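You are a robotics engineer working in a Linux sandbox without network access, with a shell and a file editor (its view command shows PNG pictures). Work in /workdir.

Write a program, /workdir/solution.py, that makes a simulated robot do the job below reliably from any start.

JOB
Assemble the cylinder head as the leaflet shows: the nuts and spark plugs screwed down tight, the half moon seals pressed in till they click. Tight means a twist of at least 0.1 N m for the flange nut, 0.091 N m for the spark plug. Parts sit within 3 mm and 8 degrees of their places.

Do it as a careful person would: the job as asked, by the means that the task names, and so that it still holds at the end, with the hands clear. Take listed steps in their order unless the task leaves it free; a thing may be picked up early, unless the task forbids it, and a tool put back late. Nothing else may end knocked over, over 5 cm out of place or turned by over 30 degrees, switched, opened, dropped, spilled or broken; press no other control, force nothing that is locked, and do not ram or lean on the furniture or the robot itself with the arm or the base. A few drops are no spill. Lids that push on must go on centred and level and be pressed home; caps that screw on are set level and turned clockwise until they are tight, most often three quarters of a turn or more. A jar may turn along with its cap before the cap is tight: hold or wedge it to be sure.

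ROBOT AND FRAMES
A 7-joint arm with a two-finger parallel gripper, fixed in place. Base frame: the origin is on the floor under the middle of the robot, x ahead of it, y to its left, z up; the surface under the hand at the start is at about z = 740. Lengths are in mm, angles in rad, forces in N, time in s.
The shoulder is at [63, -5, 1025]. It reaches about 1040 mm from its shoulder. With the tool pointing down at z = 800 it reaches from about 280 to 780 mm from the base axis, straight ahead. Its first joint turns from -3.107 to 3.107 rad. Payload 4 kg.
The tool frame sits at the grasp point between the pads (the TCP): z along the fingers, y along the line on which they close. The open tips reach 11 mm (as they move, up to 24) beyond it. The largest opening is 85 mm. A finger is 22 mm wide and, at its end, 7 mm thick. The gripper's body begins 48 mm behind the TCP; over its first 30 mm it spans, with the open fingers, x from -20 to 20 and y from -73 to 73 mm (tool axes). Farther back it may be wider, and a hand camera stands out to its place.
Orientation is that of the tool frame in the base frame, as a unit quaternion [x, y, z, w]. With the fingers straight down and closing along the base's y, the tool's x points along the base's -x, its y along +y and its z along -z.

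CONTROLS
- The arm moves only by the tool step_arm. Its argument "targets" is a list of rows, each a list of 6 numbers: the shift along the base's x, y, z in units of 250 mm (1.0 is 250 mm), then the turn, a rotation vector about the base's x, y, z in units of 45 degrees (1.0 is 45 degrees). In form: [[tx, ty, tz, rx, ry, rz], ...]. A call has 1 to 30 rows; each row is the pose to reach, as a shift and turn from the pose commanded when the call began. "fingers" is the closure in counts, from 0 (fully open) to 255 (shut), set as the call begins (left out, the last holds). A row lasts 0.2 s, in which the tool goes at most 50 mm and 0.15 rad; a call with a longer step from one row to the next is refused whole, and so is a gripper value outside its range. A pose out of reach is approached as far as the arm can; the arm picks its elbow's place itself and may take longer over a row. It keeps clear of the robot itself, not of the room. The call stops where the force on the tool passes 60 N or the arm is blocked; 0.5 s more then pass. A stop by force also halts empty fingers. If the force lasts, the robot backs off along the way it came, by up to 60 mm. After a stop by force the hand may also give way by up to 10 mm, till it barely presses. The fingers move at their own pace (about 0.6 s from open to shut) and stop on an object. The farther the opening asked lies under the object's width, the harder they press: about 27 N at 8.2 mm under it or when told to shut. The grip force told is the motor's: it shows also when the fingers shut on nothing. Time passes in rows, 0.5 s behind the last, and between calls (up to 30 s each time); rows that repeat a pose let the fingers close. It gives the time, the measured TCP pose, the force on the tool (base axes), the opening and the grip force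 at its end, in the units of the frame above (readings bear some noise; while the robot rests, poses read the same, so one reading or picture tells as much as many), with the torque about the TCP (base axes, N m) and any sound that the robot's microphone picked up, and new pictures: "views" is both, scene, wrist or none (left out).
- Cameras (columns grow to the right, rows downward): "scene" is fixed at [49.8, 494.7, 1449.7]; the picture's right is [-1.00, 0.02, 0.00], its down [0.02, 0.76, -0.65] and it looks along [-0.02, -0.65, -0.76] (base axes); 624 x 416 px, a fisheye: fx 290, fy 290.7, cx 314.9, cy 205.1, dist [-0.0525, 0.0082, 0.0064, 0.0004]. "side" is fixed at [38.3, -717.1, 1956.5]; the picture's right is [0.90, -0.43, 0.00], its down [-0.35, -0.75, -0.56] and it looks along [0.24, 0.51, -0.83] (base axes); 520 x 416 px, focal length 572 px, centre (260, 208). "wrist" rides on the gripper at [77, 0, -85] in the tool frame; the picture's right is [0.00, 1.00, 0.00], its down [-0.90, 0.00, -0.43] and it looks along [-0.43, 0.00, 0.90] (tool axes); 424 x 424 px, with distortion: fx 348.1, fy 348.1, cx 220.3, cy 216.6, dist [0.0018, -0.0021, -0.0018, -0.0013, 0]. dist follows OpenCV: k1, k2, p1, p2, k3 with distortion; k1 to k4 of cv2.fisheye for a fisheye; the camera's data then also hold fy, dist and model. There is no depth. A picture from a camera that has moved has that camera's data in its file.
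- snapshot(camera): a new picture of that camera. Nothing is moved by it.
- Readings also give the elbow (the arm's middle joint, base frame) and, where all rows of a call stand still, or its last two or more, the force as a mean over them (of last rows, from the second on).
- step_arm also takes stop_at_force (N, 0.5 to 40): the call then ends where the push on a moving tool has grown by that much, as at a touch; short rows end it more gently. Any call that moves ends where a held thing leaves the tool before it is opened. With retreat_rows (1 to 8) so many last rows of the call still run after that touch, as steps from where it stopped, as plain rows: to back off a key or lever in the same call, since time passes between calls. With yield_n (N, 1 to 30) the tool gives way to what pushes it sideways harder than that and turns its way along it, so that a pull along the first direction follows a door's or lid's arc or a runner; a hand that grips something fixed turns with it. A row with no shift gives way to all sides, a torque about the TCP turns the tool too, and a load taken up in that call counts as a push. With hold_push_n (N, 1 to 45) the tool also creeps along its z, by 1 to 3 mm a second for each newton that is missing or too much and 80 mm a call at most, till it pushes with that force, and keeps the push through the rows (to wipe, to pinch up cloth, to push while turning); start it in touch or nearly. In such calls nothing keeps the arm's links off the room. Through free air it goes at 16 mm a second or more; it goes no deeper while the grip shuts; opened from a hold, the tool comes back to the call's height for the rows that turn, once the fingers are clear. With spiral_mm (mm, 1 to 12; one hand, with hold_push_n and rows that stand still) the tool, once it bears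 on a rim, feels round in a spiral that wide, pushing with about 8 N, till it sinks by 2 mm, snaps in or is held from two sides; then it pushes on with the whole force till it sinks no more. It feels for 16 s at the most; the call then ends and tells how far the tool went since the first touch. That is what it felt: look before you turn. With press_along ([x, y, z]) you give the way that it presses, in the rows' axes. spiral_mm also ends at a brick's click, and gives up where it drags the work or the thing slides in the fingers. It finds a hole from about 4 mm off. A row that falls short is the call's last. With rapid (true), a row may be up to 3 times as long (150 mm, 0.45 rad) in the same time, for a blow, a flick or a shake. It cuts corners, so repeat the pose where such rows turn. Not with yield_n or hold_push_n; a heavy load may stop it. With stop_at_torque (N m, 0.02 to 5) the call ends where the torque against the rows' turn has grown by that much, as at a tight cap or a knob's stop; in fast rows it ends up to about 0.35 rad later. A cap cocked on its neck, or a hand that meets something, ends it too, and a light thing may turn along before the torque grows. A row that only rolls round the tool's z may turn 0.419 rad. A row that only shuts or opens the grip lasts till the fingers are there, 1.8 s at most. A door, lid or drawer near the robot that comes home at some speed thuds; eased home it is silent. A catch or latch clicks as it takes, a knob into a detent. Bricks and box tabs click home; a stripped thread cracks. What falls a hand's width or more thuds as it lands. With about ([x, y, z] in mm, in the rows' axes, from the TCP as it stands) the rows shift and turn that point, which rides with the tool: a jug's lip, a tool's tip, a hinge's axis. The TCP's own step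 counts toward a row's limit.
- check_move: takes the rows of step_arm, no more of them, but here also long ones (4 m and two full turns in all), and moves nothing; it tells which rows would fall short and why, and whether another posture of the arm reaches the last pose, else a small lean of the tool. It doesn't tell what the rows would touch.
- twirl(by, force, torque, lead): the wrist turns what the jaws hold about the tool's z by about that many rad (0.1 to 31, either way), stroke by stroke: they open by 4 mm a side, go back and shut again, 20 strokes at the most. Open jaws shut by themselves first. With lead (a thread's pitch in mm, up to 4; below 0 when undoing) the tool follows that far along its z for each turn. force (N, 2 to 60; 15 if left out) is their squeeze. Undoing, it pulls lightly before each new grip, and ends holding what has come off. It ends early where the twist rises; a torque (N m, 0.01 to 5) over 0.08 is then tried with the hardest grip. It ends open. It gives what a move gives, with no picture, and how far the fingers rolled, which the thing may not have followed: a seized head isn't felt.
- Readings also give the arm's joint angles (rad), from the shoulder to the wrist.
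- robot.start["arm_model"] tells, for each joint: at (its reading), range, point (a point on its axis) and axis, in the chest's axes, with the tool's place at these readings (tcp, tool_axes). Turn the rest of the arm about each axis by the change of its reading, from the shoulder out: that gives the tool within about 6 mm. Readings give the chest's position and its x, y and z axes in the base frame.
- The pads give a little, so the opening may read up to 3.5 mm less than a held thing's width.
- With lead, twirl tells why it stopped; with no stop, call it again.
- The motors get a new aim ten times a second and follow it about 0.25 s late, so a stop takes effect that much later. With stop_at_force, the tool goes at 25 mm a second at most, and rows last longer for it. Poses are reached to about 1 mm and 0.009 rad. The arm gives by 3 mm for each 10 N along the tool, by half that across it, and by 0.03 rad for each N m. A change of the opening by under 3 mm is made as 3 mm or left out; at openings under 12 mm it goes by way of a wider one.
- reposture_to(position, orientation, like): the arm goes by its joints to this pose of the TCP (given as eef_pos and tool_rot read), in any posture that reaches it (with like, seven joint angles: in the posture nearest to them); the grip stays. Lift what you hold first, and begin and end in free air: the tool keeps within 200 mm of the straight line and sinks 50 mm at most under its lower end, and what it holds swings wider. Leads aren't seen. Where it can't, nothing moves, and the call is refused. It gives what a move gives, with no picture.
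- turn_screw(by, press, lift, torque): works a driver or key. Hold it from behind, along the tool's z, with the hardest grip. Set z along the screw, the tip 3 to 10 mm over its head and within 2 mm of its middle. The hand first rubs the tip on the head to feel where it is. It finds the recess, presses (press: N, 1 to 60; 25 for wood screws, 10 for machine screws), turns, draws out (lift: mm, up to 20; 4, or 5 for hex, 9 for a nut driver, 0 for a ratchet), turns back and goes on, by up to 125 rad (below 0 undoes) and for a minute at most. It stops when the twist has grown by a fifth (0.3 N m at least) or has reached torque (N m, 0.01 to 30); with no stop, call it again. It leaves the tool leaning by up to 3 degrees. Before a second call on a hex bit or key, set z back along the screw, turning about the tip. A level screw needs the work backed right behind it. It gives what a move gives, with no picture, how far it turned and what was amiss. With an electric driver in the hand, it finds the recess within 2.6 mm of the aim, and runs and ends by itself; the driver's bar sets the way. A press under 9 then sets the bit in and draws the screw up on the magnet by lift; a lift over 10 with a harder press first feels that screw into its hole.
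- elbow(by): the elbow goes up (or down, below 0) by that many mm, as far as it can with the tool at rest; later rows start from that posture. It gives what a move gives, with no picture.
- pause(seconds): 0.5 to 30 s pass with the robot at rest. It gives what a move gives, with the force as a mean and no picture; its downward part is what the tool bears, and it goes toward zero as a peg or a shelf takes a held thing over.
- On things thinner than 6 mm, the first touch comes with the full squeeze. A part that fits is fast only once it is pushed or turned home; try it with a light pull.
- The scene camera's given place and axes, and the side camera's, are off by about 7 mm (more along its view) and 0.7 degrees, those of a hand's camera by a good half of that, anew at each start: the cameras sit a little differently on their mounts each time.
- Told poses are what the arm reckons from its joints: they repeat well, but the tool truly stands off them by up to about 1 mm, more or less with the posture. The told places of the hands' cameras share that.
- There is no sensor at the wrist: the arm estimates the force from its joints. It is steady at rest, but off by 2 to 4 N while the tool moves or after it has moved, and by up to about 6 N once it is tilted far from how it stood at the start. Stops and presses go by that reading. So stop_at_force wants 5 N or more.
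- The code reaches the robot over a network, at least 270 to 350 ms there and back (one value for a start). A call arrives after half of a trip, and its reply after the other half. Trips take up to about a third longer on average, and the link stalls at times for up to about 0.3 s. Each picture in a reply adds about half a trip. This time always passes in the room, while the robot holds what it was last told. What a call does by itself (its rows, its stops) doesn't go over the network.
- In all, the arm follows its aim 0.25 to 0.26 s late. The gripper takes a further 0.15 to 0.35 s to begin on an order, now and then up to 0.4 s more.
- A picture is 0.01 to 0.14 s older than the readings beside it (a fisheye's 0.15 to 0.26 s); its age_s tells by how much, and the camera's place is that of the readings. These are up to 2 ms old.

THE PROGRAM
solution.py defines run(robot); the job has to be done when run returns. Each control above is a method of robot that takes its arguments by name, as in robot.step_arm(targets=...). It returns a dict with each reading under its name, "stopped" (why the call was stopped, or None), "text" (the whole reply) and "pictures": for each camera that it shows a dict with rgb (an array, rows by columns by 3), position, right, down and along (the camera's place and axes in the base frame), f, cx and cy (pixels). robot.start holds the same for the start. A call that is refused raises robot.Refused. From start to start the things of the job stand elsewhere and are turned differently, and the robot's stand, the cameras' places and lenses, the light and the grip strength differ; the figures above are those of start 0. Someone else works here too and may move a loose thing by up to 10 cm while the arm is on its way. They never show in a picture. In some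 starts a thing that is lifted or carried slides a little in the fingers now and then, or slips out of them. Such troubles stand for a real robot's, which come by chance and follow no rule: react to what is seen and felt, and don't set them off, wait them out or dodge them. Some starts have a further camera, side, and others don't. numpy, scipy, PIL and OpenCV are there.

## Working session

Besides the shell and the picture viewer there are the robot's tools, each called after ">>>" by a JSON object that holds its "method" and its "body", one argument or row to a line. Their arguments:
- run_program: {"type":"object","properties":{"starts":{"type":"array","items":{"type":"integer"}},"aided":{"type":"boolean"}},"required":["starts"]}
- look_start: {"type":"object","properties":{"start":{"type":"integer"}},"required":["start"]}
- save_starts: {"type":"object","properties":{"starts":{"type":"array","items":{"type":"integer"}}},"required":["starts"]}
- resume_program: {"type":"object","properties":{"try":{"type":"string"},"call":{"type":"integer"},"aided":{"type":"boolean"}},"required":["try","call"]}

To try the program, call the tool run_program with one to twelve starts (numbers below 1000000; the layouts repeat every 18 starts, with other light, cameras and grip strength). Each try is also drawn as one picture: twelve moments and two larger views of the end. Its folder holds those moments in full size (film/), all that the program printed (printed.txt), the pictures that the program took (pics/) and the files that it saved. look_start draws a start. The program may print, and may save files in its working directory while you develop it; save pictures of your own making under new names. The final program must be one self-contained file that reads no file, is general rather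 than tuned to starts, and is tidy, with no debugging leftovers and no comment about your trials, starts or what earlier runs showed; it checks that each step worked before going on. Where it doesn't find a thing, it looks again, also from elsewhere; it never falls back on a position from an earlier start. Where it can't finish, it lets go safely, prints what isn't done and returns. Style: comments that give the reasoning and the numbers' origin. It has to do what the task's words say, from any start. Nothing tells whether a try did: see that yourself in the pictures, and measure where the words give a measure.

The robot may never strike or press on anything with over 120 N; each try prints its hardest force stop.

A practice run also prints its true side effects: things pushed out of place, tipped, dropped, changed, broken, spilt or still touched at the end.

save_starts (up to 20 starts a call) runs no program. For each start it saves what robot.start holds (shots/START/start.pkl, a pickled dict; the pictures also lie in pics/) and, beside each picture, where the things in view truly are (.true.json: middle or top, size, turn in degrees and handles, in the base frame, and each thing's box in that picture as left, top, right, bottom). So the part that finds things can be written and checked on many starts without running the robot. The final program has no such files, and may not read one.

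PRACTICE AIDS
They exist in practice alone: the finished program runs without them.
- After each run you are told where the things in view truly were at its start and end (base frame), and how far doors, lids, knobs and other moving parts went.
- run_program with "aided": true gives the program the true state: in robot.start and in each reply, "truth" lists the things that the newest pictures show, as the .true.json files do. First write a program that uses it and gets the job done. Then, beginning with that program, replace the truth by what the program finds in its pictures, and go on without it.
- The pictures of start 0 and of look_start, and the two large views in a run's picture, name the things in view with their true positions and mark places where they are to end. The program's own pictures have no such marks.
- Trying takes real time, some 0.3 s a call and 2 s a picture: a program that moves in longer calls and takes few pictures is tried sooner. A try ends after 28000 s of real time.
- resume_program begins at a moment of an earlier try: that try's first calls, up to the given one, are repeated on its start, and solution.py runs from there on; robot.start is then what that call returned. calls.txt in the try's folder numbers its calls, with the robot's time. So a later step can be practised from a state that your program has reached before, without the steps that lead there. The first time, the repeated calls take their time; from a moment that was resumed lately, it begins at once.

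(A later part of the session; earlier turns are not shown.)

```bash
cd /workdir && cat src/c_vision.py src/d_arm.py
```

```text
# ---------------------------------------------------------------- seeing

def told_pose(picture):
    u, _, v = np.linalg.svd(np.array([picture["right"], picture["down"], picture["along"]]).T)
    return pose(picture["position"], u @ v)


class Mount:
    """The hand camera: where it sits on the tool, as told and as calibrated, and how the bench looks to it."""

    def __init__(self, tool, picture):
        self.told = self.T = inv(tool) @ told_pose(picture)
        self.wood = None

    def learn_wood(self, views):
        """The wood is the warmer of the two big classes of pixels; the other is all that is grey."""
        tints = np.hstack([np.array(view.tints)[:, view.rgb[..., 0] > 60][:, ::7] for view in views])
        split = np.median(tints[0])
        for _ in range(20):
            split = (np.median(tints[0, tints[0] >= split]) + np.median(tints[0, tints[0] <= split])) / 2
        self.wood = np.median(tints[:, tints[0] >= split], 1)


class View:
    """A picture from the hand camera."""

    def __init__(self, picture, tool, width, mount):
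        self.rgb, self.mount, self.fingers = picture["rgb"], mount, fingers(min(85, round(width)))
        # The picture's axes are told with more digits than the tool's.
        self.tool = pose(tool[:3, 3], told_pose(picture)[:3, :3] @ mount.told[:3, :3].T)
        self.focal = np.array([picture["f"], picture.get("fy", picture["f"])])
        self.centre = np.array([picture["cx"], picture["cy"]])
        self.dist = np.array(picture.get("dist", np.zeros(5)), float)
        self.size = np.array(self.rgb.shape[1::-1])
        # In logarithms a contrast is the same in light and in shade; 25 counts keep the grain in the dark down.
        self.image = np.log(cv2.GaussianBlur(self.rgb.astype(np.float32), (0, 0), 0.6) + 25)

    @property
    def T(self):
        return self.tool @ self.mount.T

    def tints(self):
        """Warmth (red over blue), yellowness and brightness, as logarithms; the first two ignore shadows."""
        r, g, b = np.log(cv2.GaussianBlur(self.rgb.astype(np.float32), (0, 0), 0.8) + 6).transpose(2, 0, 1)
        return r - b, 2 * g - r - b, g

    def colours(self):
        """From 0 to 1, how much each pixel is wood, and how much more grey, brass, red or black than the wood near it.

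        Grey things are 0.3 to 0.6 less warm than the wood, brass is 0.3 to 0.7 yellower, rubber 0.7 and more darker.
        The floor can be as warm as the wood, but is far darker."""
        usual = self.mount.wood
        wood = ((abs(self.tints[0] - usual[0]) < 0.2) & (self.tints[2] > usual[2] - 0.7)).astype(np.float32)
        share = cv2.blur(wood, (91, 91)) + 0.01
        warm, yellow, bright = (tint - (cv2.blur(tint * wood, (91, 91)) + 0.01 * np.float32(level)) / share
                                for tint, level in zip(self.tints, usual))
        grey = np.clip(-warm / 0.2 - 0.5, 0, 1)
        return {"wood": wood, "grey": grey, "brass": np.clip(yellow / 0.2 - 0.5, 0, 1) * np.clip(warm / 0.2 + 1, 0, 1),
                "red": (warm > 0.3) & (yellow < -0.15),
                "black": np.clip(-bright / 0.4 - 1, 0, 1) * np.maximum(grey, np.clip(-bright / 0.4 - 3, 0, 1))}

    def edge_maps(self):
        """For 8 directions of the normal, how clear an edge each pixel has (0 to 255)."""
        gx, gy = (cv2.Sobel(self.image, -1, dx, 1 - dx, scale=1 / 8) for dx in (1, 0))
        a, b = (gx * gx - gy * gy).sum(2), 2 * (gx * gy).sum(2)
        across = [np.maximum(a * np.cos(t) + b * np.sin(t), 0) for t in np.arange(8) * np.pi / 4]
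        return np.stack([255 * g / (g + FAINT ** 2) for g in across], -1).astype(np.uint8)

    def silhouette(self, things):
        """The pixels that the things (body, pose) cover."""
        mask = np.zeros(self.rgb.shape[:2], np.uint8)
        for body, T in things:
            for corners in body.pieces:
                p = apply(inv(self.T) @ T, corners)
                p = p[p[:, 2] > 5]
                if len(p) > 2:
                    uv = np.clip(p[:, :2] / p[:, 2:] * self.focal + self.centre, -2e4, 2e4)
                    cv2.fillConvexPoly(mask, cv2.convexHull((uv * 8).astype(np.int32)), 1, shift=3)
        return mask

    def scale(self, p):
        """Pixels per mm at a point."""
        return self.focal[0] / max(apply(inv(self.T), p)[2], 30)

    def pixels(self, p):
        """Where points in the camera's own frame show."""
        x, y = np.moveaxis(np.clip(p[..., :2] / np.maximum(p[..., 2:], 1), -2, 2), -1, 0)
        k1, k2, p1, p2, k3 = self.dist
        r2 = x * x + y * y
        gain = 1 + r2 * (k1 + r2 * (k2 + r2 * k3))
        return np.stack([x * gain + 2 * p1 * x * y + p2 * (r2 + 2 * x * x),
                         y * gain + 2 * p2 * x * y + p1 * (r2 + 2 * y * y)], -1) * self.focal + self.centre

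    def project(self, P):
        return self.pixels(apply(inv(self.T), P))

    def ground(self, uv, z):
        """The point at height z that shows at each pixel."""
        K = np.array([[self.focal[0], 0, self.centre[0]], [0, self.focal[1], self.centre[1]], [0, 0, 1]])
        flat = cv2.undistortPoints(np.asarray(uv, float).reshape(-1, 1, 2), K, self.dist)[:, 0]
        rays = np.c_[flat, np.ones(len(flat))] @ self.T[:3, :3].T
        return (self.T[:3, 3] + rays * (z - self.T[2, 3]) / np.minimum(rays[:, 2:], -0.05)).reshape(*np.shape(uv)[:-1], 3)

    def shows(self, P, blockers=(), margin=4):
        """Whether each point lies in the picture, and not behind the fingers or a blocker (body, pose)."""
        uv = self.project(P)
        seen = (uv > margin).all(1) & (uv < self.size - 1 - margin).all(1)
        for body, T in [(self.fingers, self.tool), *blockers]:
            if seen.any():
                back = inv(T)
                seen[seen] = ~body.hides(apply(back, P[seen]), apply(back, self.T[:3, 3]),
                                         -1.0 if body is self.fingers else 0.8)
        return seen

    def outline(self, shape, T, blockers=(), tweak=np.zeros(6)):
        """The visible edges of a shape at T: points in the camera's frame, their pixels, their normals there."""
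        local = inv(nudged(self.T, tweak)) @ T
        E = shape.edges(inv(local)[:3, 3])
        E = E[self.shows(apply(T, E[:, :3]), blockers)]
        p = apply(local, E[:, :3])
        uv = self.pixels(p)
        along = (self.pixels(p + E[:, 3:] @ local[:3, :3].T * 0.1) - uv) * p[:, 2:] / self.focal * 10
        keep = norm(along, axis=1) > 0.25       # an edge seen end-on has no direction
        return p[keep], uv[keep], unit(along[keep]) @ [[0, 1], [-1, 0]]

    def edge_near(self, uv, normals, reach):
        """The offset along each normal to the likeliest edge within reach (px), and that edge's contrast."""
        s = np.arange(-reach - 1, reach + 1.01, 0.5)
        spots = (uv[:, None, None] + s[:, None, None] * normals[:, None, None]
                 + np.array([[-1], [0], [1]]) * (normals @ [[0, 1], [-1, 0]])[:, None, None])
        spots = spots.reshape(len(uv), -1, 2).astype(np.float32)
        profile = cv2.remap(self.image, spots, None, cv2.INTER_CUBIC, borderMode=cv2.BORDER_REPLICATE)
        profile = profile.reshape(len(uv), len(s), 3, 3).mean(2)
        slope, s = norm(profile[:, 2:] - profile[:, :-2], axis=2), s[1:-1]
        peaks = (slope[:, 1:-1] >= slope[:, 2:]) & (slope[:, 1:-1] > slope[:, :-2])
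        merit = peaks * np.sqrt(slope[:, 1:-1]) * np.exp(-(s[1:-1] / reach) ** 2)
        i, rows = merit.argmax(1) + 1, np.arange(len(uv))
        a, b, c = slope[rows, i - 1], slope[rows, i], slope[rows, i + 1]
        offset = s[i] + np.clip(0.25 * (a - c) / np.minimum(a - 2 * b + c, -1e-6), -0.5, 0.5)
        return offset, peaks.any(1) * b * b / (b * b + FAINT ** 2)


FAINT = 0.07                    # an edge of this slope (per px, in log colour) counts half; wood grain has less
VIEW_SPREAD = [0.25] * 3 + [0.0007] * 3     # how far the camera stands off the arm's reckoning from pose to pose
MOUNT_SPREAD = [4.0] * 3 + [0.008] * 3      # the task's figures for the told mount
LYING = [5, 5, 3, 0.08, 0.08, 0.3]          # the doubts about a first guess: shift, then turn
TUMBLED = [8, 8, 8, 0.25, 0.25, 0.25]
LEVEL = [30, 30, 30, 0.002, 0.002, 0.5]
STANDING = [30, 30, 0.3, 0.0005, 0.0005, 0.5]


class Fit:
    """A shape's pose T, moved until its edges lie on the pictures' edges.

    spread is the doubt about the given pose (shift, then turn, in the given axes); reach lists the search
    widths in px, round by round. With calibrate the camera's mount is solved for as well.
    match is the share of the visible edges that were found, seen their number."""

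    def __init__(self, shape, T, views, spread, reach=(5, 3, 2, 2), blockers=(), axes=np.eye(3), calibrate=False):
        self.shape, self.T = shape, T
        mount = views[0].mount
        prior = np.concatenate([spread, MOUNT_SPREAD if calibrate else [1e-6] * 6, VIEW_SPREAD * len(views)]) ** -2.0
        x = np.zeros(len(prior))
        if calibrate:
            off = inv(mount.told) @ mount.T
            x[6:12] = *off[:3, 3], *rotvec(off)
        for width in reach:
            J, d, contrast = self.measure(views, x, width, blockers, axes)
            step = np.zeros(len(x))
            for _ in range(4):      # reweighting, so that foreign edges lose their say
                weight = contrast / (1 + ((d - J @ step) / max(width / 4, 0.45)) ** 2) / max(width / 4, 0.6) ** 2
                step = np.linalg.solve((J.T * weight) @ J + np.diag(prior), (J.T * weight) @ d - prior * x)
            x += step
            self.T = pose(self.T[:3, 3] + axes @ step[:3], rot(axes @ step[3:6]) @ self.T[:3, :3])
            if calibrate:
                mount.T = nudged(mount.told, x[6:12])
        hits = contrast * np.exp(-((d - J @ step) / 0.9) ** 2)
        self.seen, self.match = len(hits), hits.sum() / max(len(hits), 1)

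    def measure(self, views, x, width, blockers, axes):
        """Each edge point's offset from its edge in the picture, and how the unknowns move it."""
        rows = [np.zeros((0, len(x) + 2))]
        for i, view in enumerate(views):
            own = slice(12 + 6 * i, 18 + 6 * i)
            p, uv, normals = view.outline(self.shape, self.T, blockers, x[own])
            if len(p):
                g = normals * view.focal / p[:, 2:]
                g = np.c_[g, -(g * p[:, :2]).sum(1) / p[:, 2]]
                lever = p - apply(inv(view.T), self.T[:3, 3])
                R = view.T[:3, :3].T @ axes
                J = np.zeros((len(p), len(x)))
                J[:, :6] = np.c_[g @ R, np.cross(lever, g) @ R]
                J[:, 6:12] = J[:, own] = -np.c_[g, np.cross(p, g)]
                rows.append(np.column_stack([J, *view.edge_near(uv, normals, width)]))
        rows = np.vstack(rows)
        return rows[:, :-2], rows[:, -2], rows[:, -1]


def grow(mask, px):
    n = 2 * int(round(px)) + 1
    return cv2.dilate(mask, cv2.getStructuringElement(cv2.MORPH_ELLIPSE, (n, n)))


def search(shape, views, turns, spots, slack, blockers=(), resting=True):
    """For each turn, the spot where the shape's lowest point (or its middle) should go for its edges to meet most edges.

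    Edges count within slack mm. Returns (score, pose) for each turn."""
    middle = spots.mean(0)
    maps = [cv2.GaussianBlur(grow(view.edge_maps, 0.6 * slack * view.scale(middle)), (0, 0),
                             0.5 * slack * view.scale(middle)) for view in views]
    results = []
    for R in turns:
        lift = -Z * (shape.body.points @ R[2]).min() * resting
        total, count = np.zeros(len(spots)), 0
        for view, edges in zip(views, maps):
            _, uv, normals = view.outline(shape, pose(middle + lift, R), blockers)
            shifts = view.project(spots + lift) - view.project(middle + lift)
            u, v = (np.clip((uv[:, None, i] + shifts[:, i] + 0.5).astype(int), 0, view.size[i] - 1) for i in (0, 1))
            bins = np.round(np.arctan2(normals[:, 1], normals[:, 0]) * 8 / np.pi).astype(int) % 8
            total += edges[v, u, bins[:, None]].sum(0)
            count += len(uv)
        results.append((total.max() / 255 / (count + 10), pose(spots[total.argmax()] + lift, R)))
    return results




# ---------------------------------------------------------------- the arm

# Link lengths as robot.start["arm_model"] gives them.
UPPER_ARM, FOREARM, HAND = 420.8, 314.4, 309.5
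SHOULDER = np.array([60.0, 0, 1025])
REACH = (252.0, 724.0)          # shoulder to wrist; the elbow's ends give 243 and 735


def posture(T):
    """Joint angles that put the tool at T with the elbow up; None if it is out of reach."""
    z = T[:3, 2]
    v = T[:3, 3] - HAND * z - SHOULDER
    d = norm(v)
    if not REACH[0] - 2 < d < REACH[1] + 2 or np.hypot(*v[:2]) < 150:
        return None
    azimuth = np.arctan2(v[1], v[0])
    out = np.array([np.cos(azimuth), np.sin(azimuth), 0])
    left = np.array([-out[1], out[0], 0])
    elbow = np.arccos((d * d - UPPER_ARM ** 2 - FOREARM ** 2) / (2 * UPPER_ARM * FOREARM))
    rise = np.arcsin(v[2] / d) + np.arccos((UPPER_ARM ** 2 + d * d - FOREARM ** 2) / (2 * UPPER_ARM * d))
    fore = out * np.cos(rise - elbow) + Z * np.sin(rise - elbow)
    hinge, bend = unit(np.cross(fore, z)), angle(fore, z)
    twist = np.arctan2(-np.cross(left, hinge) @ fore, left @ hinge)
    spin = np.arctan2(np.cross(hinge, T[:3, 1]) @ z, -hinge @ T[:3, 1])
    return np.array([azimuth, np.pi / 2 - rise, 0, elbow, twist, bend, spin])


def strain(T):
    """How awkward a tool pose is for the arm: 0 is easy, inf is not to be used."""
    q = posture(T)
    # The joints end at 3.05 (5th, 7th) and 2.04 (6th); the wrist is singular where the 6th is 0.
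    if q is None or abs(q[4]) > 1.75 or not 0.22 < q[5] < 1.93 or abs(q[6]) > 2.95:
        return np.inf
    return (0.3 * q[4] ** 2 + 0.05 * q[6] ** 2 + 8 * max(0, abs(q[6]) - 2.2) ** 2
            + 3 * max(0, 0.45 - q[5]) + 3 * max(0, q[5] - 1.75))


def to_polar(T):
    """A tool pose as the wrist's azimuth and radius, the TCP's height, the lean and the spin."""
    wrist = T[:3, 3] - HAND * T[:3, 2] - SHOULDER
    azimuth = np.arctan2(wrist[1], wrist[0])
    R = rot(-Z * azimuth) @ T[:3, :3]
    lean = align(-Z, R[:, 2])
    x = lean.T @ R[:, 0]
    return np.array([azimuth, np.hypot(*wrist[:2]), T[2, 3], *rotvec(lean)[:2], np.arctan2(x[1], x[0])])


def from_polar(c):
    """The inverse of to_polar; the wrist is drawn in or out as far as the arm's reach asks."""
    R = rot(Z * c[0]) @ rot([c[3], c[4], 0]) @ heading(c[5] + np.pi)
    height = c[2] - HAND * R[2, 2] - SHOULDER[2]
    r = np.clip(c[1], *np.sqrt(np.maximum(np.square(REACH) - height ** 2, 0)))
    return pose(SHOULDER + [r * np.cos(c[0]), r * np.sin(c[0]), height] + HAND * R[:, 2], R)


def line_path(A, B, step=45.0, twist=0.14):
    """Poses along the straight line from A to B, within the limits of a row (50 mm, 0.15 rad)."""
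    d, w = B[:3, 3] - A[:3, 3], rotvec(B[:3, :3] @ A[:3, :3].T)
    n = max(1, int(np.ceil(max(norm(d) / step, norm(w) / twist))))
    return [pose(A[:3, 3] + d * k / n, rot(w * k / n) @ A[:3, :3]) for k in range(1, n + 1)]


def polar_path(a, b, step):
    """Poses from a to b (polar), so that the way stays in reach and the last joint in range.

    The wrist takes the chord, which keeps a carried part over the bench, but stays 230 mm off the shoulder."""
    def between(t):
        c, swing = a + (b - a) * t, np.clip(abs(b[0] - a[0]), 0.01, 3.0)
        chord = np.sin(swing) / (np.sin((1 - t) * swing) / a[1] + np.sin(t * swing) / b[1])
        c[1] = max(chord, min(a[1], b[1], 230))
        return from_polar(c)

    fine = [between(t) for t in np.linspace(0, 1, 25)]
    rows = np.cumsum([0] + [max(norm(Q[:3, 3] - P[:3, 3]) / step, norm(rotvec(Q @ inv(P))) / 0.135)
                            for P, Q in zip(fine, fine[1:])])
    marks = np.linspace(0, rows[-1], int(rows[-1]) + 2)[1:]
    return [between(t) for t in np.interp(marks, rows, np.linspace(0, 1, 25))]


def counts(width):
    """The closure to ask for an opening; the jaws are linear."""
    return int(np.clip(round(255 * (1 - width / STROKE)), 0, 255))


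class Arm:
    """The robot's controls in terms of poses. Moves start from the measured pose, so nothing drifts."""

    def __init__(self, robot):
        self.robot, self.heard = robot, ""
        self.note(robot.start)

    def note(self, reply):
        self.reply = reply
        self.T = pose(reply["eef_pos"], Rotation.from_quat(reply["tool_rot"]).as_matrix())
        self.width = reply["grip_width"]
        self.stopped = reply.get("stopped") or ""
        self.heard += str(reply.get("heard") or "")
        self.joints = np.array(reply["joint angles"], float)
        return reply

    def rows(self, path):
        return [[float(x) for x in (*(P[:3, 3] - self.T[:3, 3]) / 250,
                                    *rotvec(P[:3, :3] @ self.T[:3, :3].T) / (np.pi / 4))] for P in path]

    def follow(self, path, rest=0, views=None, **options):
        """Runs through the poses, in as few calls as may be. False if the arm stopped or fell short."""
        path = list(path) + [path[-1]] * rest
        while path:
            path[:1] = line_path(self.T, path[0], 48, 0.147)
            part = list(itertools.takewhile(
                lambda P: norm(rotvec(P[:3, :3] @ self.T[:3, :3].T)) < 2.9, path[:30]))
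            path = path[len(part):]
            if views and not path:
                options["views"] = views
            self.note(self.robot.step_arm(targets=self.rows(part), **options))
            if self.stopped or "out of reach" in self.reply["text"]:
                return False
        return True

    def legs(self, T, over, step):
        """The way to T as three paths: up to the height over, across, and down."""
        a, b, q = to_polar(self.T), to_polar(T), posture(T)
        a[5] = self.joints[6] + wrap(a[5] - self.joints[6])
        if q is not None:
            b[5] = q[6] + wrap(b[5] - q[6])
        up, down = a.copy(), b.copy()
        up[2], down[2] = max(a[2], over), max(b[2], over)
        return [polar_path(c, d, step) if norm(c - d) > 0.5 or c is up else []
                for c, d in ((a, up), (up, down), (down, b))]
```

```bash
cd /workdir && cat src/e_scene.py
```

```text
# ---------------------------------------------------------------- the bench

class Thing:
    """A shape at a pose; merit (0 to 1) tells how well the pictures bore it out."""

    def __init__(self, shape, T, merit=1.0):
        self.shape, self.T, self.merit = shape, T, merit
        self.checked = False        # whether it has been looked at from close by

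    @property
    def at(self):
        return self.T[:3, 3]

    @property
    def solid(self):
        return self.shape.body, self.T


def solids(things):
    return [thing.solid for thing in things]


def grid(centre, radius, step, heights):
    """Spots within a radius round the centre, at each height."""
    t = np.arange(-(radius // step), radius // step + 1) * step
    return np.array([(centre[0] + x, centre[1] + y, z) for x in t for y in t for z in heights
                     if np.hypot(x, y) <= radius])


def best_views(views, p, count, blockers=()):
    """The nearest views that show the point."""
    seeing = [view for view in views if view.shows(np.array([p]), blockers, 8)[0]]
    return sorted(seeing, key=lambda view: norm(view.T[:3, 3] - p))[:count]


class Plan:
    """The survey's pictures as one map of the bench from above, in cells of 4 mm."""

    CELL, CORNER, SIZE = 4.0, np.array([-500.0, -1100.0]), (400, 550)

    def __init__(self, views):
        self.views = views
        self.cells = np.moveaxis(np.indices(self.SIZE), 0, -1) * self.CELL + self.CORNER
        wood = cv2.morphologyEx((self.layer("wood", TABLE) > 0.7).astype(np.uint8), cv2.MORPH_OPEN, np.ones((3, 3)))
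        _, labels, stats, _ = cv2.connectedComponentsWithStats(wood)
        big = 1 + np.flatnonzero(stats[1:, cv2.CC_STAT_AREA] >= 0.2 * stats[1:, cv2.CC_STAT_AREA].max(initial=0))
        if not len(big):
            raise Trouble("the bench is not in sight")
        self.edges = ConvexHull(self.cells[np.isin(labels, big)]).equations      # a bench top is convex

    def bare(self):
        """The share of bare wood in the 100 mm round each cell."""
        return cv2.blur(np.nan_to_num(self.layer("wood", TABLE)), (25, 25))

    def layer(self, colour, z):
        """The share of the views in which each cell, taken at height z, has the colour (nan where none shows it)."""
        total, count = np.zeros(self.SIZE), np.zeros(self.SIZE)
        for view in self.views:
            uv = view.project(np.dstack([self.cells, np.full(self.SIZE, z)])).astype(np.float32)
            free = cv2.remap(1 - grow(view.silhouette([(view.fingers, view.tool)]), 8), uv, None, cv2.INTER_NEAREST)
            total += free * cv2.remap(view.colours[colour], uv, None, cv2.INTER_LINEAR)
            count += free
        return total / np.where(count, count, np.nan)

    def inside(self, P):
        """How far each point lies within the bench's edge."""
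        return -(P[..., :2] @ self.edges[:, :2].T + self.edges[:, 2]).max(-1)

    @functools.lru_cache(maxsize=32)
    def inside_picture(self, view):
        """The same for the ground at each pixel of a picture."""
        pixels = np.moveaxis(np.indices(view.rgb.shape[:2])[::-1, ::4, ::4], 0, -1) + 1.5
        return cv2.resize(self.inside(view.ground(pixels, TABLE)).astype(np.float32), tuple(view.size))

    def rectangles(self, length, width, z, count, taken=()):
        """The poses of the grey patches on the bench, taken at height z, that are most like such a rectangle."""
        grey = np.nan_to_num(self.layer("grey", z) - 0.5) * (self.inside(self.cells) > 0)
        for body, T in taken:
            spots = apply(inv(T), np.dstack([self.cells, np.full(self.SIZE, TABLE + 10)]).reshape(-1, 3))
            grey[body.gap(spots).reshape(self.SIZE) < 10] = -0.5
        yaws = np.arange(36) * np.pi / 36
        n = int((np.hypot(length, width) / 2 + 30) / self.CELL)
        x, y = (np.indices((2 * n + 1,) * 2) - n) * self.CELL
        scores = []
        for yaw in yaws:
            out = np.maximum(abs(x * np.cos(yaw) + y * np.sin(yaw)) - length / 2,
                             abs(y * np.cos(yaw) - x * np.sin(yaw)) - width / 2)
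            core, halo = out < 0, (out > 5) & (out < 30)
            scores.append(cv2.filter2D(grey, -1, core / core.sum() - 0.5 * halo / halo.sum(),
                                       borderType=cv2.BORDER_CONSTANT))
        best, turn_of = np.max(scores, 0), np.argmax(scores, 0)
        for _ in range(count):
            cell = np.unravel_index(best.argmax(), self.SIZE)
            yield pose((*self.cells[cell], TABLE), rot(Z * yaws[turn_of[cell]]))
            best[norm(self.cells - self.cells[cell], axis=2) < 70] = -1


def locate(shape, views, guesses, radius, swing, slack, spread=STANDING, blockers=()):
    """The best fit of a big thing near any of the guessed poses, within a radius and a swing either way."""
    fits = []
    for T in guesses:
        near = [view for view in views if view.shows(apply(T, shape.sharp[::5, :3]), blockers).mean() > 0.15]
        if near:
            step = 2 * slack / shape.body.radius
            turns = [rot(Z * yaw) @ T[:3, :3] for yaw in np.arange(-(swing // step), swing // step + 1) * step]
            spots = grid(T[:3, 3], radius, 1.5 * slack, [apply(T, shape.body.points)[:, 2].min()])
            _, T = max(search(shape, near, turns, spots, slack, blockers), key=lambda found: found[0])
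            fits.append(Fit(shape, T, near, spread, (8, 6, 4, 3, 2, 2), blockers))
    return max(fits, key=lambda fit: fit.match * min(fit.seen, 100), default=None)


HALF_TURN = turn(Z * np.pi)


def find_head(plan):
    """The head's pose, or None. From above it is a grey patch whose middle lies 23.5 mm off the camshaft."""
    guesses = [T @ side @ pose(Y * 23.5) for T in plan.rectangles(316, 150, TABLE + 70, 3)
               for side in (np.eye(4), HALF_TURN)]
    fit = locate(HEAD, plan.views, guesses, 30, 0.15, 4)
    return fit.T if fit and fit.match > 0.45 else None


SMALL = {"grey": (TAPPET, CAP, PLUG, SEAL), "brass": (NUT,)}    # the parts that a blob of each colour may be
FILL = {TAPPET: 0.5, CAP: 0.5, PLUG: 0.3, SEAL: 0.8, NUT: 0.6}  # metal mirrors the wood, except where it faces up
BOARDS = (PLUG_BOARD, CAM_BOARD)
CREDIBLE = 0.35                 # under this merit it is more likely a bit of something else
SURE = 0.28                     # the least merit (edges found x colour matched) at which a part counts as seen


def in_the_way(blockers, views, centre, radius):
    """Those blockers that hide anything near the centre in one of the views."""
    P = centre + box(*[(-radius, 0, radius)] * 2, (0, radius))
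    return [(body, T) for body, T in blockers
            if any(body.hides(apply(inv(T), P), apply(inv(T), view.T[:3, 3])).any() for view in views)]


class Scene:
    """What is known to be on the bench."""

    def __init__(self, plan, head):
        self.plan, self.head = plan, head
        self.furniture, self.loose = [], []
        self.fitted = []            # (shape, pose in the head's frame)

    def assembly(self):
        return [self.head] + [Thing(shape, self.head.T @ T) for shape, T in self.fitted]

    def things(self, but=()):
        return [thing for thing in self.assembly() + self.furniture + self.loose if thing not in but]

    def find_furniture(self, views):
        """The leaflet, which faces the head, and the camshaft on its board."""
        guesses = [T if (T[:3, 3] - self.head.at) @ T[:3, 1] > 0 else T @ HALF_TURN
                   for T in self.plan.rectangles(420, 190, TABLE + 3, 2, solids(self.things()))]
        leaflet = locate(LEAFLET, views, [T @ pose(Y * -95) for T in guesses], 70, 0.2, 4,
                         blockers=solids(self.things()))
        if leaflet and leaflet.match > 0.4:
            self.furniture.append(Thing(LEAFLET, leaflet.T, leaflet.match))
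        shaft = self.find_camshaft(views)
        if shaft:
            self.find_board(CAM_BOARD, views, shaft.at, shaft.T[:3, 0], np.zeros(3))

    def find_camshaft(self, views):
        plan = self.plan if views is self.plan.views else Plan(views)
        guesses = [shifted(T, Z * 41) for T in plan.rectangles(240, 22, TABLE + 43, 3, solids(self.things()))]
        fit = locate(CAMSHAFT, views, guesses, 20, 0.1, 2, LEVEL, solids(self.things()))
        if not fit or fit.match < 0.45:
            # Off its saddles it lies on its gear and one end, which tilts it by 9 degrees.
            guesses = [shifted(T, Z * drop) @ turn(Y * tilt) for T in guesses for drop in (-12, -3) for tilt in (-0.16, 0.16)]
            fit = locate(CAMSHAFT, views, guesses, 30, 0.15, 2.5, TUMBLED, solids(self.things()))
        if fit and fit.match > 0.36:
            self.loose.append(Thing(CAMSHAFT, fit.T, fit.match))
            return self.loose[-1]

    def find_board(self, shape, views, at, along, offset):
        """A board, from the parts in its holders: their middle is at offset on it, and they lie along its x."""
        T = pose((*at[:2], TABLE), rot(Z * np.arctan2(along[1], along[0])))
        fit = locate(shape, views, [T @ side @ pose(-offset) for side in (np.eye(4), HALF_TURN)], 6, 0.04, 1.5,
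                     blockers=solids(self.things()))
        if fit:
            self.furniture.append(Thing(shape, fit.T, fit.match))

    def find_plug_board(self, views):
        """The plugs stand 70 mm apart in their block."""
        plugs = [thing for thing in self.loose if thing.shape is PLUG and thing.T[2, 2] > 0.9]
        for a, b in itertools.combinations(plugs, 2):
            if abs(norm(a.at - b.at) - 70) < 10:
                return self.find_board(PLUG_BOARD, views, (a.at + b.at) / 2, a.at - b.at, Y * -110)

    def supports(self, at, radius):
        """The heights on which a part within a radius of this point may lie: the bench, or a board (9 mm)."""
        depths = []
        for board in self.furniture:
            if board.shape in BOARDS:
                slab, p = board.shape.body.pieces[0][:, :2], apply(inv(board.T), at)[:2]
                depths.append(min(*(p - slab.min(0)), *(slab.max(0) - p)))
        depth = max(depths, default=-np.inf)
        return [TABLE] * int(depth < radius) + [TABLE + 9] * int(depth > -radius or len(depths) < 2)

    def open_ground(self, view, but=()):
        """The pixels that neither the fingers nor a known thing cover."""
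        known = [thing for thing in self.things(but) if thing.shape not in BOARDS]
        return (grow(view.silhouette(solids(known)), 4) | grow(view.silhouette([(view.fingers, view.tool)]), 6)) == 0

    def blobs(self, view):
        """The patches in a picture that could be a part and that no known thing explains: (size, colour, pixel)."""
        free, inside = self.open_ground(view), self.plan.inside_picture(view)
        square = np.ones((3, 3), np.uint8)
        # The floor is grey too, so grey only counts well within the bench's edge.
        masks = {colour: cv2.morphologyEx(cv2.morphologyEx(
            ((view.colours[colour] > 0.5) & free & (inside > margin)).astype(np.uint8),
            cv2.MORPH_CLOSE, square), cv2.MORPH_OPEN, square) for colour, margin in (("grey", 9), ("brass", -15))}
        # What joins on to something long or red, or runs out of the picture, is not one of the parts.
        red = view.colours["red"] & free
        _, groups, spans, _ = cv2.connectedComponentsWithStats(grow(masks["grey"] | masks["brass"] | red, 2))
        for colour, mask in masks.items():
            _, labels, stats, centres = cv2.connectedComponentsWithStats(mask)
            for i in range(1, len(stats)):
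                at = view.ground(centres[i], TABLE + 15)
                scale, area, group = view.scale(at), stats[i, cv2.CC_STAT_AREA], groups[labels == i][0]
                corner, span = spans[group, :2], spans[group, 2:4]
                if (area > 30 * scale ** 2 and span.max() < 170 * scale and red[groups == group].sum() < 25 * scale ** 2
                        and corner.min() > 0 and (corner + span < view.size).all() and norm(at - self.head.at) < 750):
                    yield area, colour, centres[i]

    def judge(self, shape, T, views, spread, blockers, ground, reach=(4, 3, 2, 2)):
        """A part fitted from the pose T. Its merit is the share of its edges that were found, cut down where
        its silhouette lacks its colour or where that colour goes on beyond it (over each view's open ground)."""
        fit = Fit(shape, T, views, spread, reach, blockers)
        area, inside, around = 1e-6, 1e-6, 0
        for view, free in zip(views, ground):
            mask = view.silhouette([(shape.body, fit.T)])
            halo = (grow(mask, 5 * view.scale(fit.T[:3, 3])) > grow(mask, 1)) & (self.plan.inside_picture(view) > 5)
            colour = view.colours[shape.colour] * free
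            area, inside, around = area + (mask * free).sum(), inside + (colour * mask).sum(), around + colour[halo].sum()
        return Thing(shape, fit.T, fit.match * min(1, fit.seen / 30)
                     * min(1, inside / area / FILL[shape]) * inside / (inside + around))

    def identify(self, shape, views, source, uv):
        """The best fit of a part of that shape to the blob at uv in the source view."""
        at = source.ground(uv, TABLE + 15)
        everything = solids(self.things())
        views = [source] + best_views([view for view in views if view is not source], at, 2, everything[:1])
        blockers = in_the_way(everything, views, at, shape.body.radius)
        slack = 0.3 + shape.body.radius / 20
        found = []
        for tilt, period in shape.rests:
            heights = shape.body.points @ tilt[2]
            # The blob is mostly the part's top. It lies on the bench or on a board.
            spots = np.vstack([grid(source.ground(uv, z + 0.75 * np.ptp(heights)), 0.5 * shape.body.radius,
                                    1.5 * slack, [z]) for z in self.supports(at, shape.body.radius)])
            turns = [rot(Z * yaw) @ tilt for yaw in np.arange(0, period - 0.01, 2.4 * slack / shape.body.radius)]
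            found += sorted(search(shape, views, turns, spots, slack, blockers), key=lambda f: -f[0])[:2]
        found = sorted(found, key=lambda f: -f[0])[:6]
        ground = [self.open_ground(view) for view in views]
        return max((self.judge(shape, T, views, LYING, blockers, ground) for _, T in found),
                   key=lambda thing: thing.merit)

    def scan(self, views):
        """Adds the parts that these pictures show and that are not known yet."""
        new, tried = [], []
        for _, colour, uv, view in sorted(((*blob, view) for view in views for blob in self.blobs(view)),
                                          key=lambda blob: -blob[0]):
            at = view.ground(uv, TABLE + 15)
            if grow(view.silhouette(solids(new)), 3)[int(uv[1]), int(uv[0])] or sum(norm(at - p) < 12 for p in tried) > 1:
                continue
            tried.append(at)
            best = max((self.identify(shape, views, view, uv) for shape in SMALL[colour]), key=lambda t: t.merit)
            if best.merit > SURE and all(norm(best.at - thing.at) > 11 for thing in self.loose):
                self.loose.append(best)
                new.append(best)
        return new

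    def puzzle_out(self, shape, views, at):
        """The best fit of a part that lies any way up near a point: on the head, or leaning on something."""
        r = shape.body.radius
        blockers = in_the_way(solids(self.things()), views, at, r)
        slack = 1 + r / 30
        axis, spins = shape.spindle
        count = int(4 * np.pi * (r / (2.4 * slack)) ** 2)
        heights = (2 * np.arange(count) + 1) / count - 1
        directions = [rot(Z * 2.4 * k) @ (np.sqrt(1 - h * h), 0, h) for k, h in enumerate(heights)]     # the golden angle
        # Where the spindle lies across the part, its two ends look alike.
        turns = [align(axis, d) @ rot(axis * 2 * np.pi * k / spins) for d in directions if axis is Z or 0 <= d[2] < 0.8
                 for k in range(spins)]
        spots = grid(at, 8 + min(r / 2, 30), 1.5 * slack, at[2] + np.arange(-3, 4) * max(1.5 * slack, 3))
        found = sorted(search(shape, views, turns, spots, slack, blockers, False), key=lambda f: -f[0])[:25]
        ground = [self.open_ground(view) for view in views]
        return max((self.judge(shape, T, views, TUMBLED, blockers, ground, (8, 5, 3, 2, 2)) for _, T in found),
                   key=lambda thing: thing.merit)

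    def review(self, views, part):
        """Brings the bench up to date from close pictures of a part. Returns what lies in its place, if anything."""
        self.loose.remove(part)
        for thing in self.furniture + self.loose:
            blockers = in_the_way(solids(self.things([thing]) + [part]), views, thing.at, thing.shape.body.radius)
            if thing.shape in BOARDS:
                thing.T = Fit(thing.shape, thing.T, views, [1.5, 1.5, 0.1, 1e-4, 1e-4, 0.01], blockers=blockers).T
            elif thing.shape in FILL and all(view.shows(apply(thing.T, thing.shape.body.points), blockers).mean() > 0.7
                                             for view in views):
                ground = [self.open_ground(view, [thing]) for view in views]
                seen = self.judge(thing.shape, thing.T, views, LYING, blockers, ground, (8, 5, 3, 2, 2))
                if seen.merit > SURE:
                    thing.T, thing.merit = seen.T, seen.merit
                elif seen.merit < 0.08:
                    self.loose.remove(thing)
        found = self.recognise_camshaft(views, part) if part.shape is CAMSHAFT else self.recognise(views, part)
        if found:
            found.checked = True
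            self.loose.append(found)
        self.scan(views)
        return found

    def recognise_camshaft(self, views, part):
        """The camshaft where it was thought to be, or None. Its lobes tell how far it has rolled."""
        blockers = in_the_way(solids(self.things()), views, part.at, CAMSHAFT.body.radius)
        fit = locate(CAMSHAFT, views, [part.T], 10, 0.1, 2, [30, 30, 30, 0.05, 0.05, 0.5], blockers)
        T = fit.T if fit and fit.match > 0.45 else self.puzzle_out(CAMSHAFT, views, part.at).T
        fit = max((Fit(CAMSHAFT, T @ turn(X * roll), views, TUMBLED, (6, 4, 2, 2), blockers) for roll in rad(range(0, 360, 30))),
                  key=lambda fit: fit.match)
        return Thing(CAMSHAFT, fit.T, fit.match) if fit.match > 0.4 else None

    def recognise(self, views, part):
        """The small part that close pictures show where this one was thought to be, or None."""
        blockers = in_the_way(solids(self.things()), views, part.at, part.shape.body.radius)
        ground = [self.open_ground(view) for view in views]
        options = [self.judge(part.shape, part.T, views, LYING, blockers, ground, (8, 5, 3, 2, 2))]
        if HEAD.body.lowest(self.head.T) + 40 > part.shape.body.lowest(part.T):
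            top = views[0].project(part.at + Z * (part.at[2] - part.shape.body.lowest(part.T)) / 2)
            options += [self.identify(shape, views, views[0], top) for shape in SMALL.get(part.shape.colour, SMALL["grey"])]
        if part.merit > 1 and max(thing.merit for thing in options) < 0.55 or part.at[2] > TABLE + 45:
            options.append(self.puzzle_out(part.shape, views, part.at))
        best = max(options, key=lambda thing: thing.merit)
        # Within the fit's own doubt about its tilt, a part that is nearly upright stands level. A seal may rock.
        if angle(best.T[:3, 2], Z) < rad(3 if best.shape is SEAL else 7):
            level = self.judge(best.shape, levelled(best.T, best.at[2]), views, LEVEL, blockers, ground)
            best = level if level.merit > 0.87 * best.merit else best
        # The pictures tell a height to about 2 mm only; the top that the part lies on tells it better.
        gap = min((z - best.shape.body.lowest(best.T) for z in self.supports(best.at, 5)), key=abs)
        if abs(gap) < 3:
            best.T = shifted(best.T, Z * gap)
        return best if best.merit > SURE else None

    def credit(self, thing, shape):
        """How credible it is that a thing is a part of this shape. The parts are laid out round the head and the
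        boards, so what lies over 150 mm from all of them is more likely a bit of something else. From afar the
        grey parts can be taken for each other."""
        homes = [self.head] + [thing for thing in self.furniture if thing.shape in BOARDS]
        away = min(home.shape.body.gap(apply(inv(home.T), [thing.at]))[0] for home in homes)
        if thing.shape is shape:
            return thing.merit - max(0, away - 150) / 200
        alike = shape in SMALL["grey"] and thing.shape in SMALL["grey"] and not thing.checked and away < 150
        return CREDIBLE + 0.01 / (1 + thing.merit) if alike else -np.inf

    def likeliest(self, shape):
        best = max(self.loose, key=lambda thing: self.credit(thing, shape), default=None)
        return best if best and self.credit(best, shape) > -np.inf else None

    def seek(self, shape, views):
        """Adds all that is new in these pictures, and returns a credible new part of that shape, or None."""
        new = [self.find_camshaft(views)] if shape is CAMSHAFT else []
        new = [thing for thing in new + self.scan(views) if thing and thing.shape is shape]
        return max((thing for thing in new if self.credit(thing, shape) > CREDIBLE), key=lambda t: t.merit, default=None)

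    def mark_change(self, shape, head_then, then, now):
        """Compares two like sets of pictures of the head. Where they agree that there are new edges which no known
        thing explains, a part is put on the map, to be looked at more closely. Returns it, or None."""
        P = grid(self.head.at, 260, 4, TABLE + np.arange(8, 140, 6))
        height = np.minimum(HEAD.body.gap(apply(inv(self.head.T), P)), P[:, 2] - TABLE)
        P = P[(height > 4) & (height < 16) & (self.plan.inside(P) > 0)]
        total, count = np.zeros(len(P)), np.zeros(len(P))
        known = solids(self.assembly()[1:] + self.loose)
        for old, new in zip(then, now):
            pixels = np.moveaxis(np.indices(new.rgb.shape[:2])[::-1], 0, -1)
            uv = old.project(apply(head_then @ inv(self.head.T), new.ground(pixels, TABLE + 60))).astype(np.float32)
            before = np.dstack([cv2.remap(grow(edges, 2), uv, None, cv2.INTER_NEAREST, borderValue=255)
                                for edges in np.moveaxis(old.edge_maps, 2, 0).copy()])
            fresh = (new.edge_maps.astype(np.float32) - before).max(2).clip(0) / 255
            fresh *= grow(new.silhouette(known + [(new.fingers, new.tool)]), 4) == 0
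            fresh = cv2.GaussianBlur(fresh, (0, 0), min(shape.body.radius / 2, 10) * new.scale(self.head.at + Z * 60))
            seen = new.shows(P, solids(self.assembly()))
            u, v = new.project(P[seen]).round().astype(int).T
            total[seen] += np.sqrt(fresh[v, u])
            count += seen
        score = total / (count + 0.7)
        self.loose.append(Thing(shape, pose(P[score.argmax()]), score.max()))
        return self.loose[-1]
```

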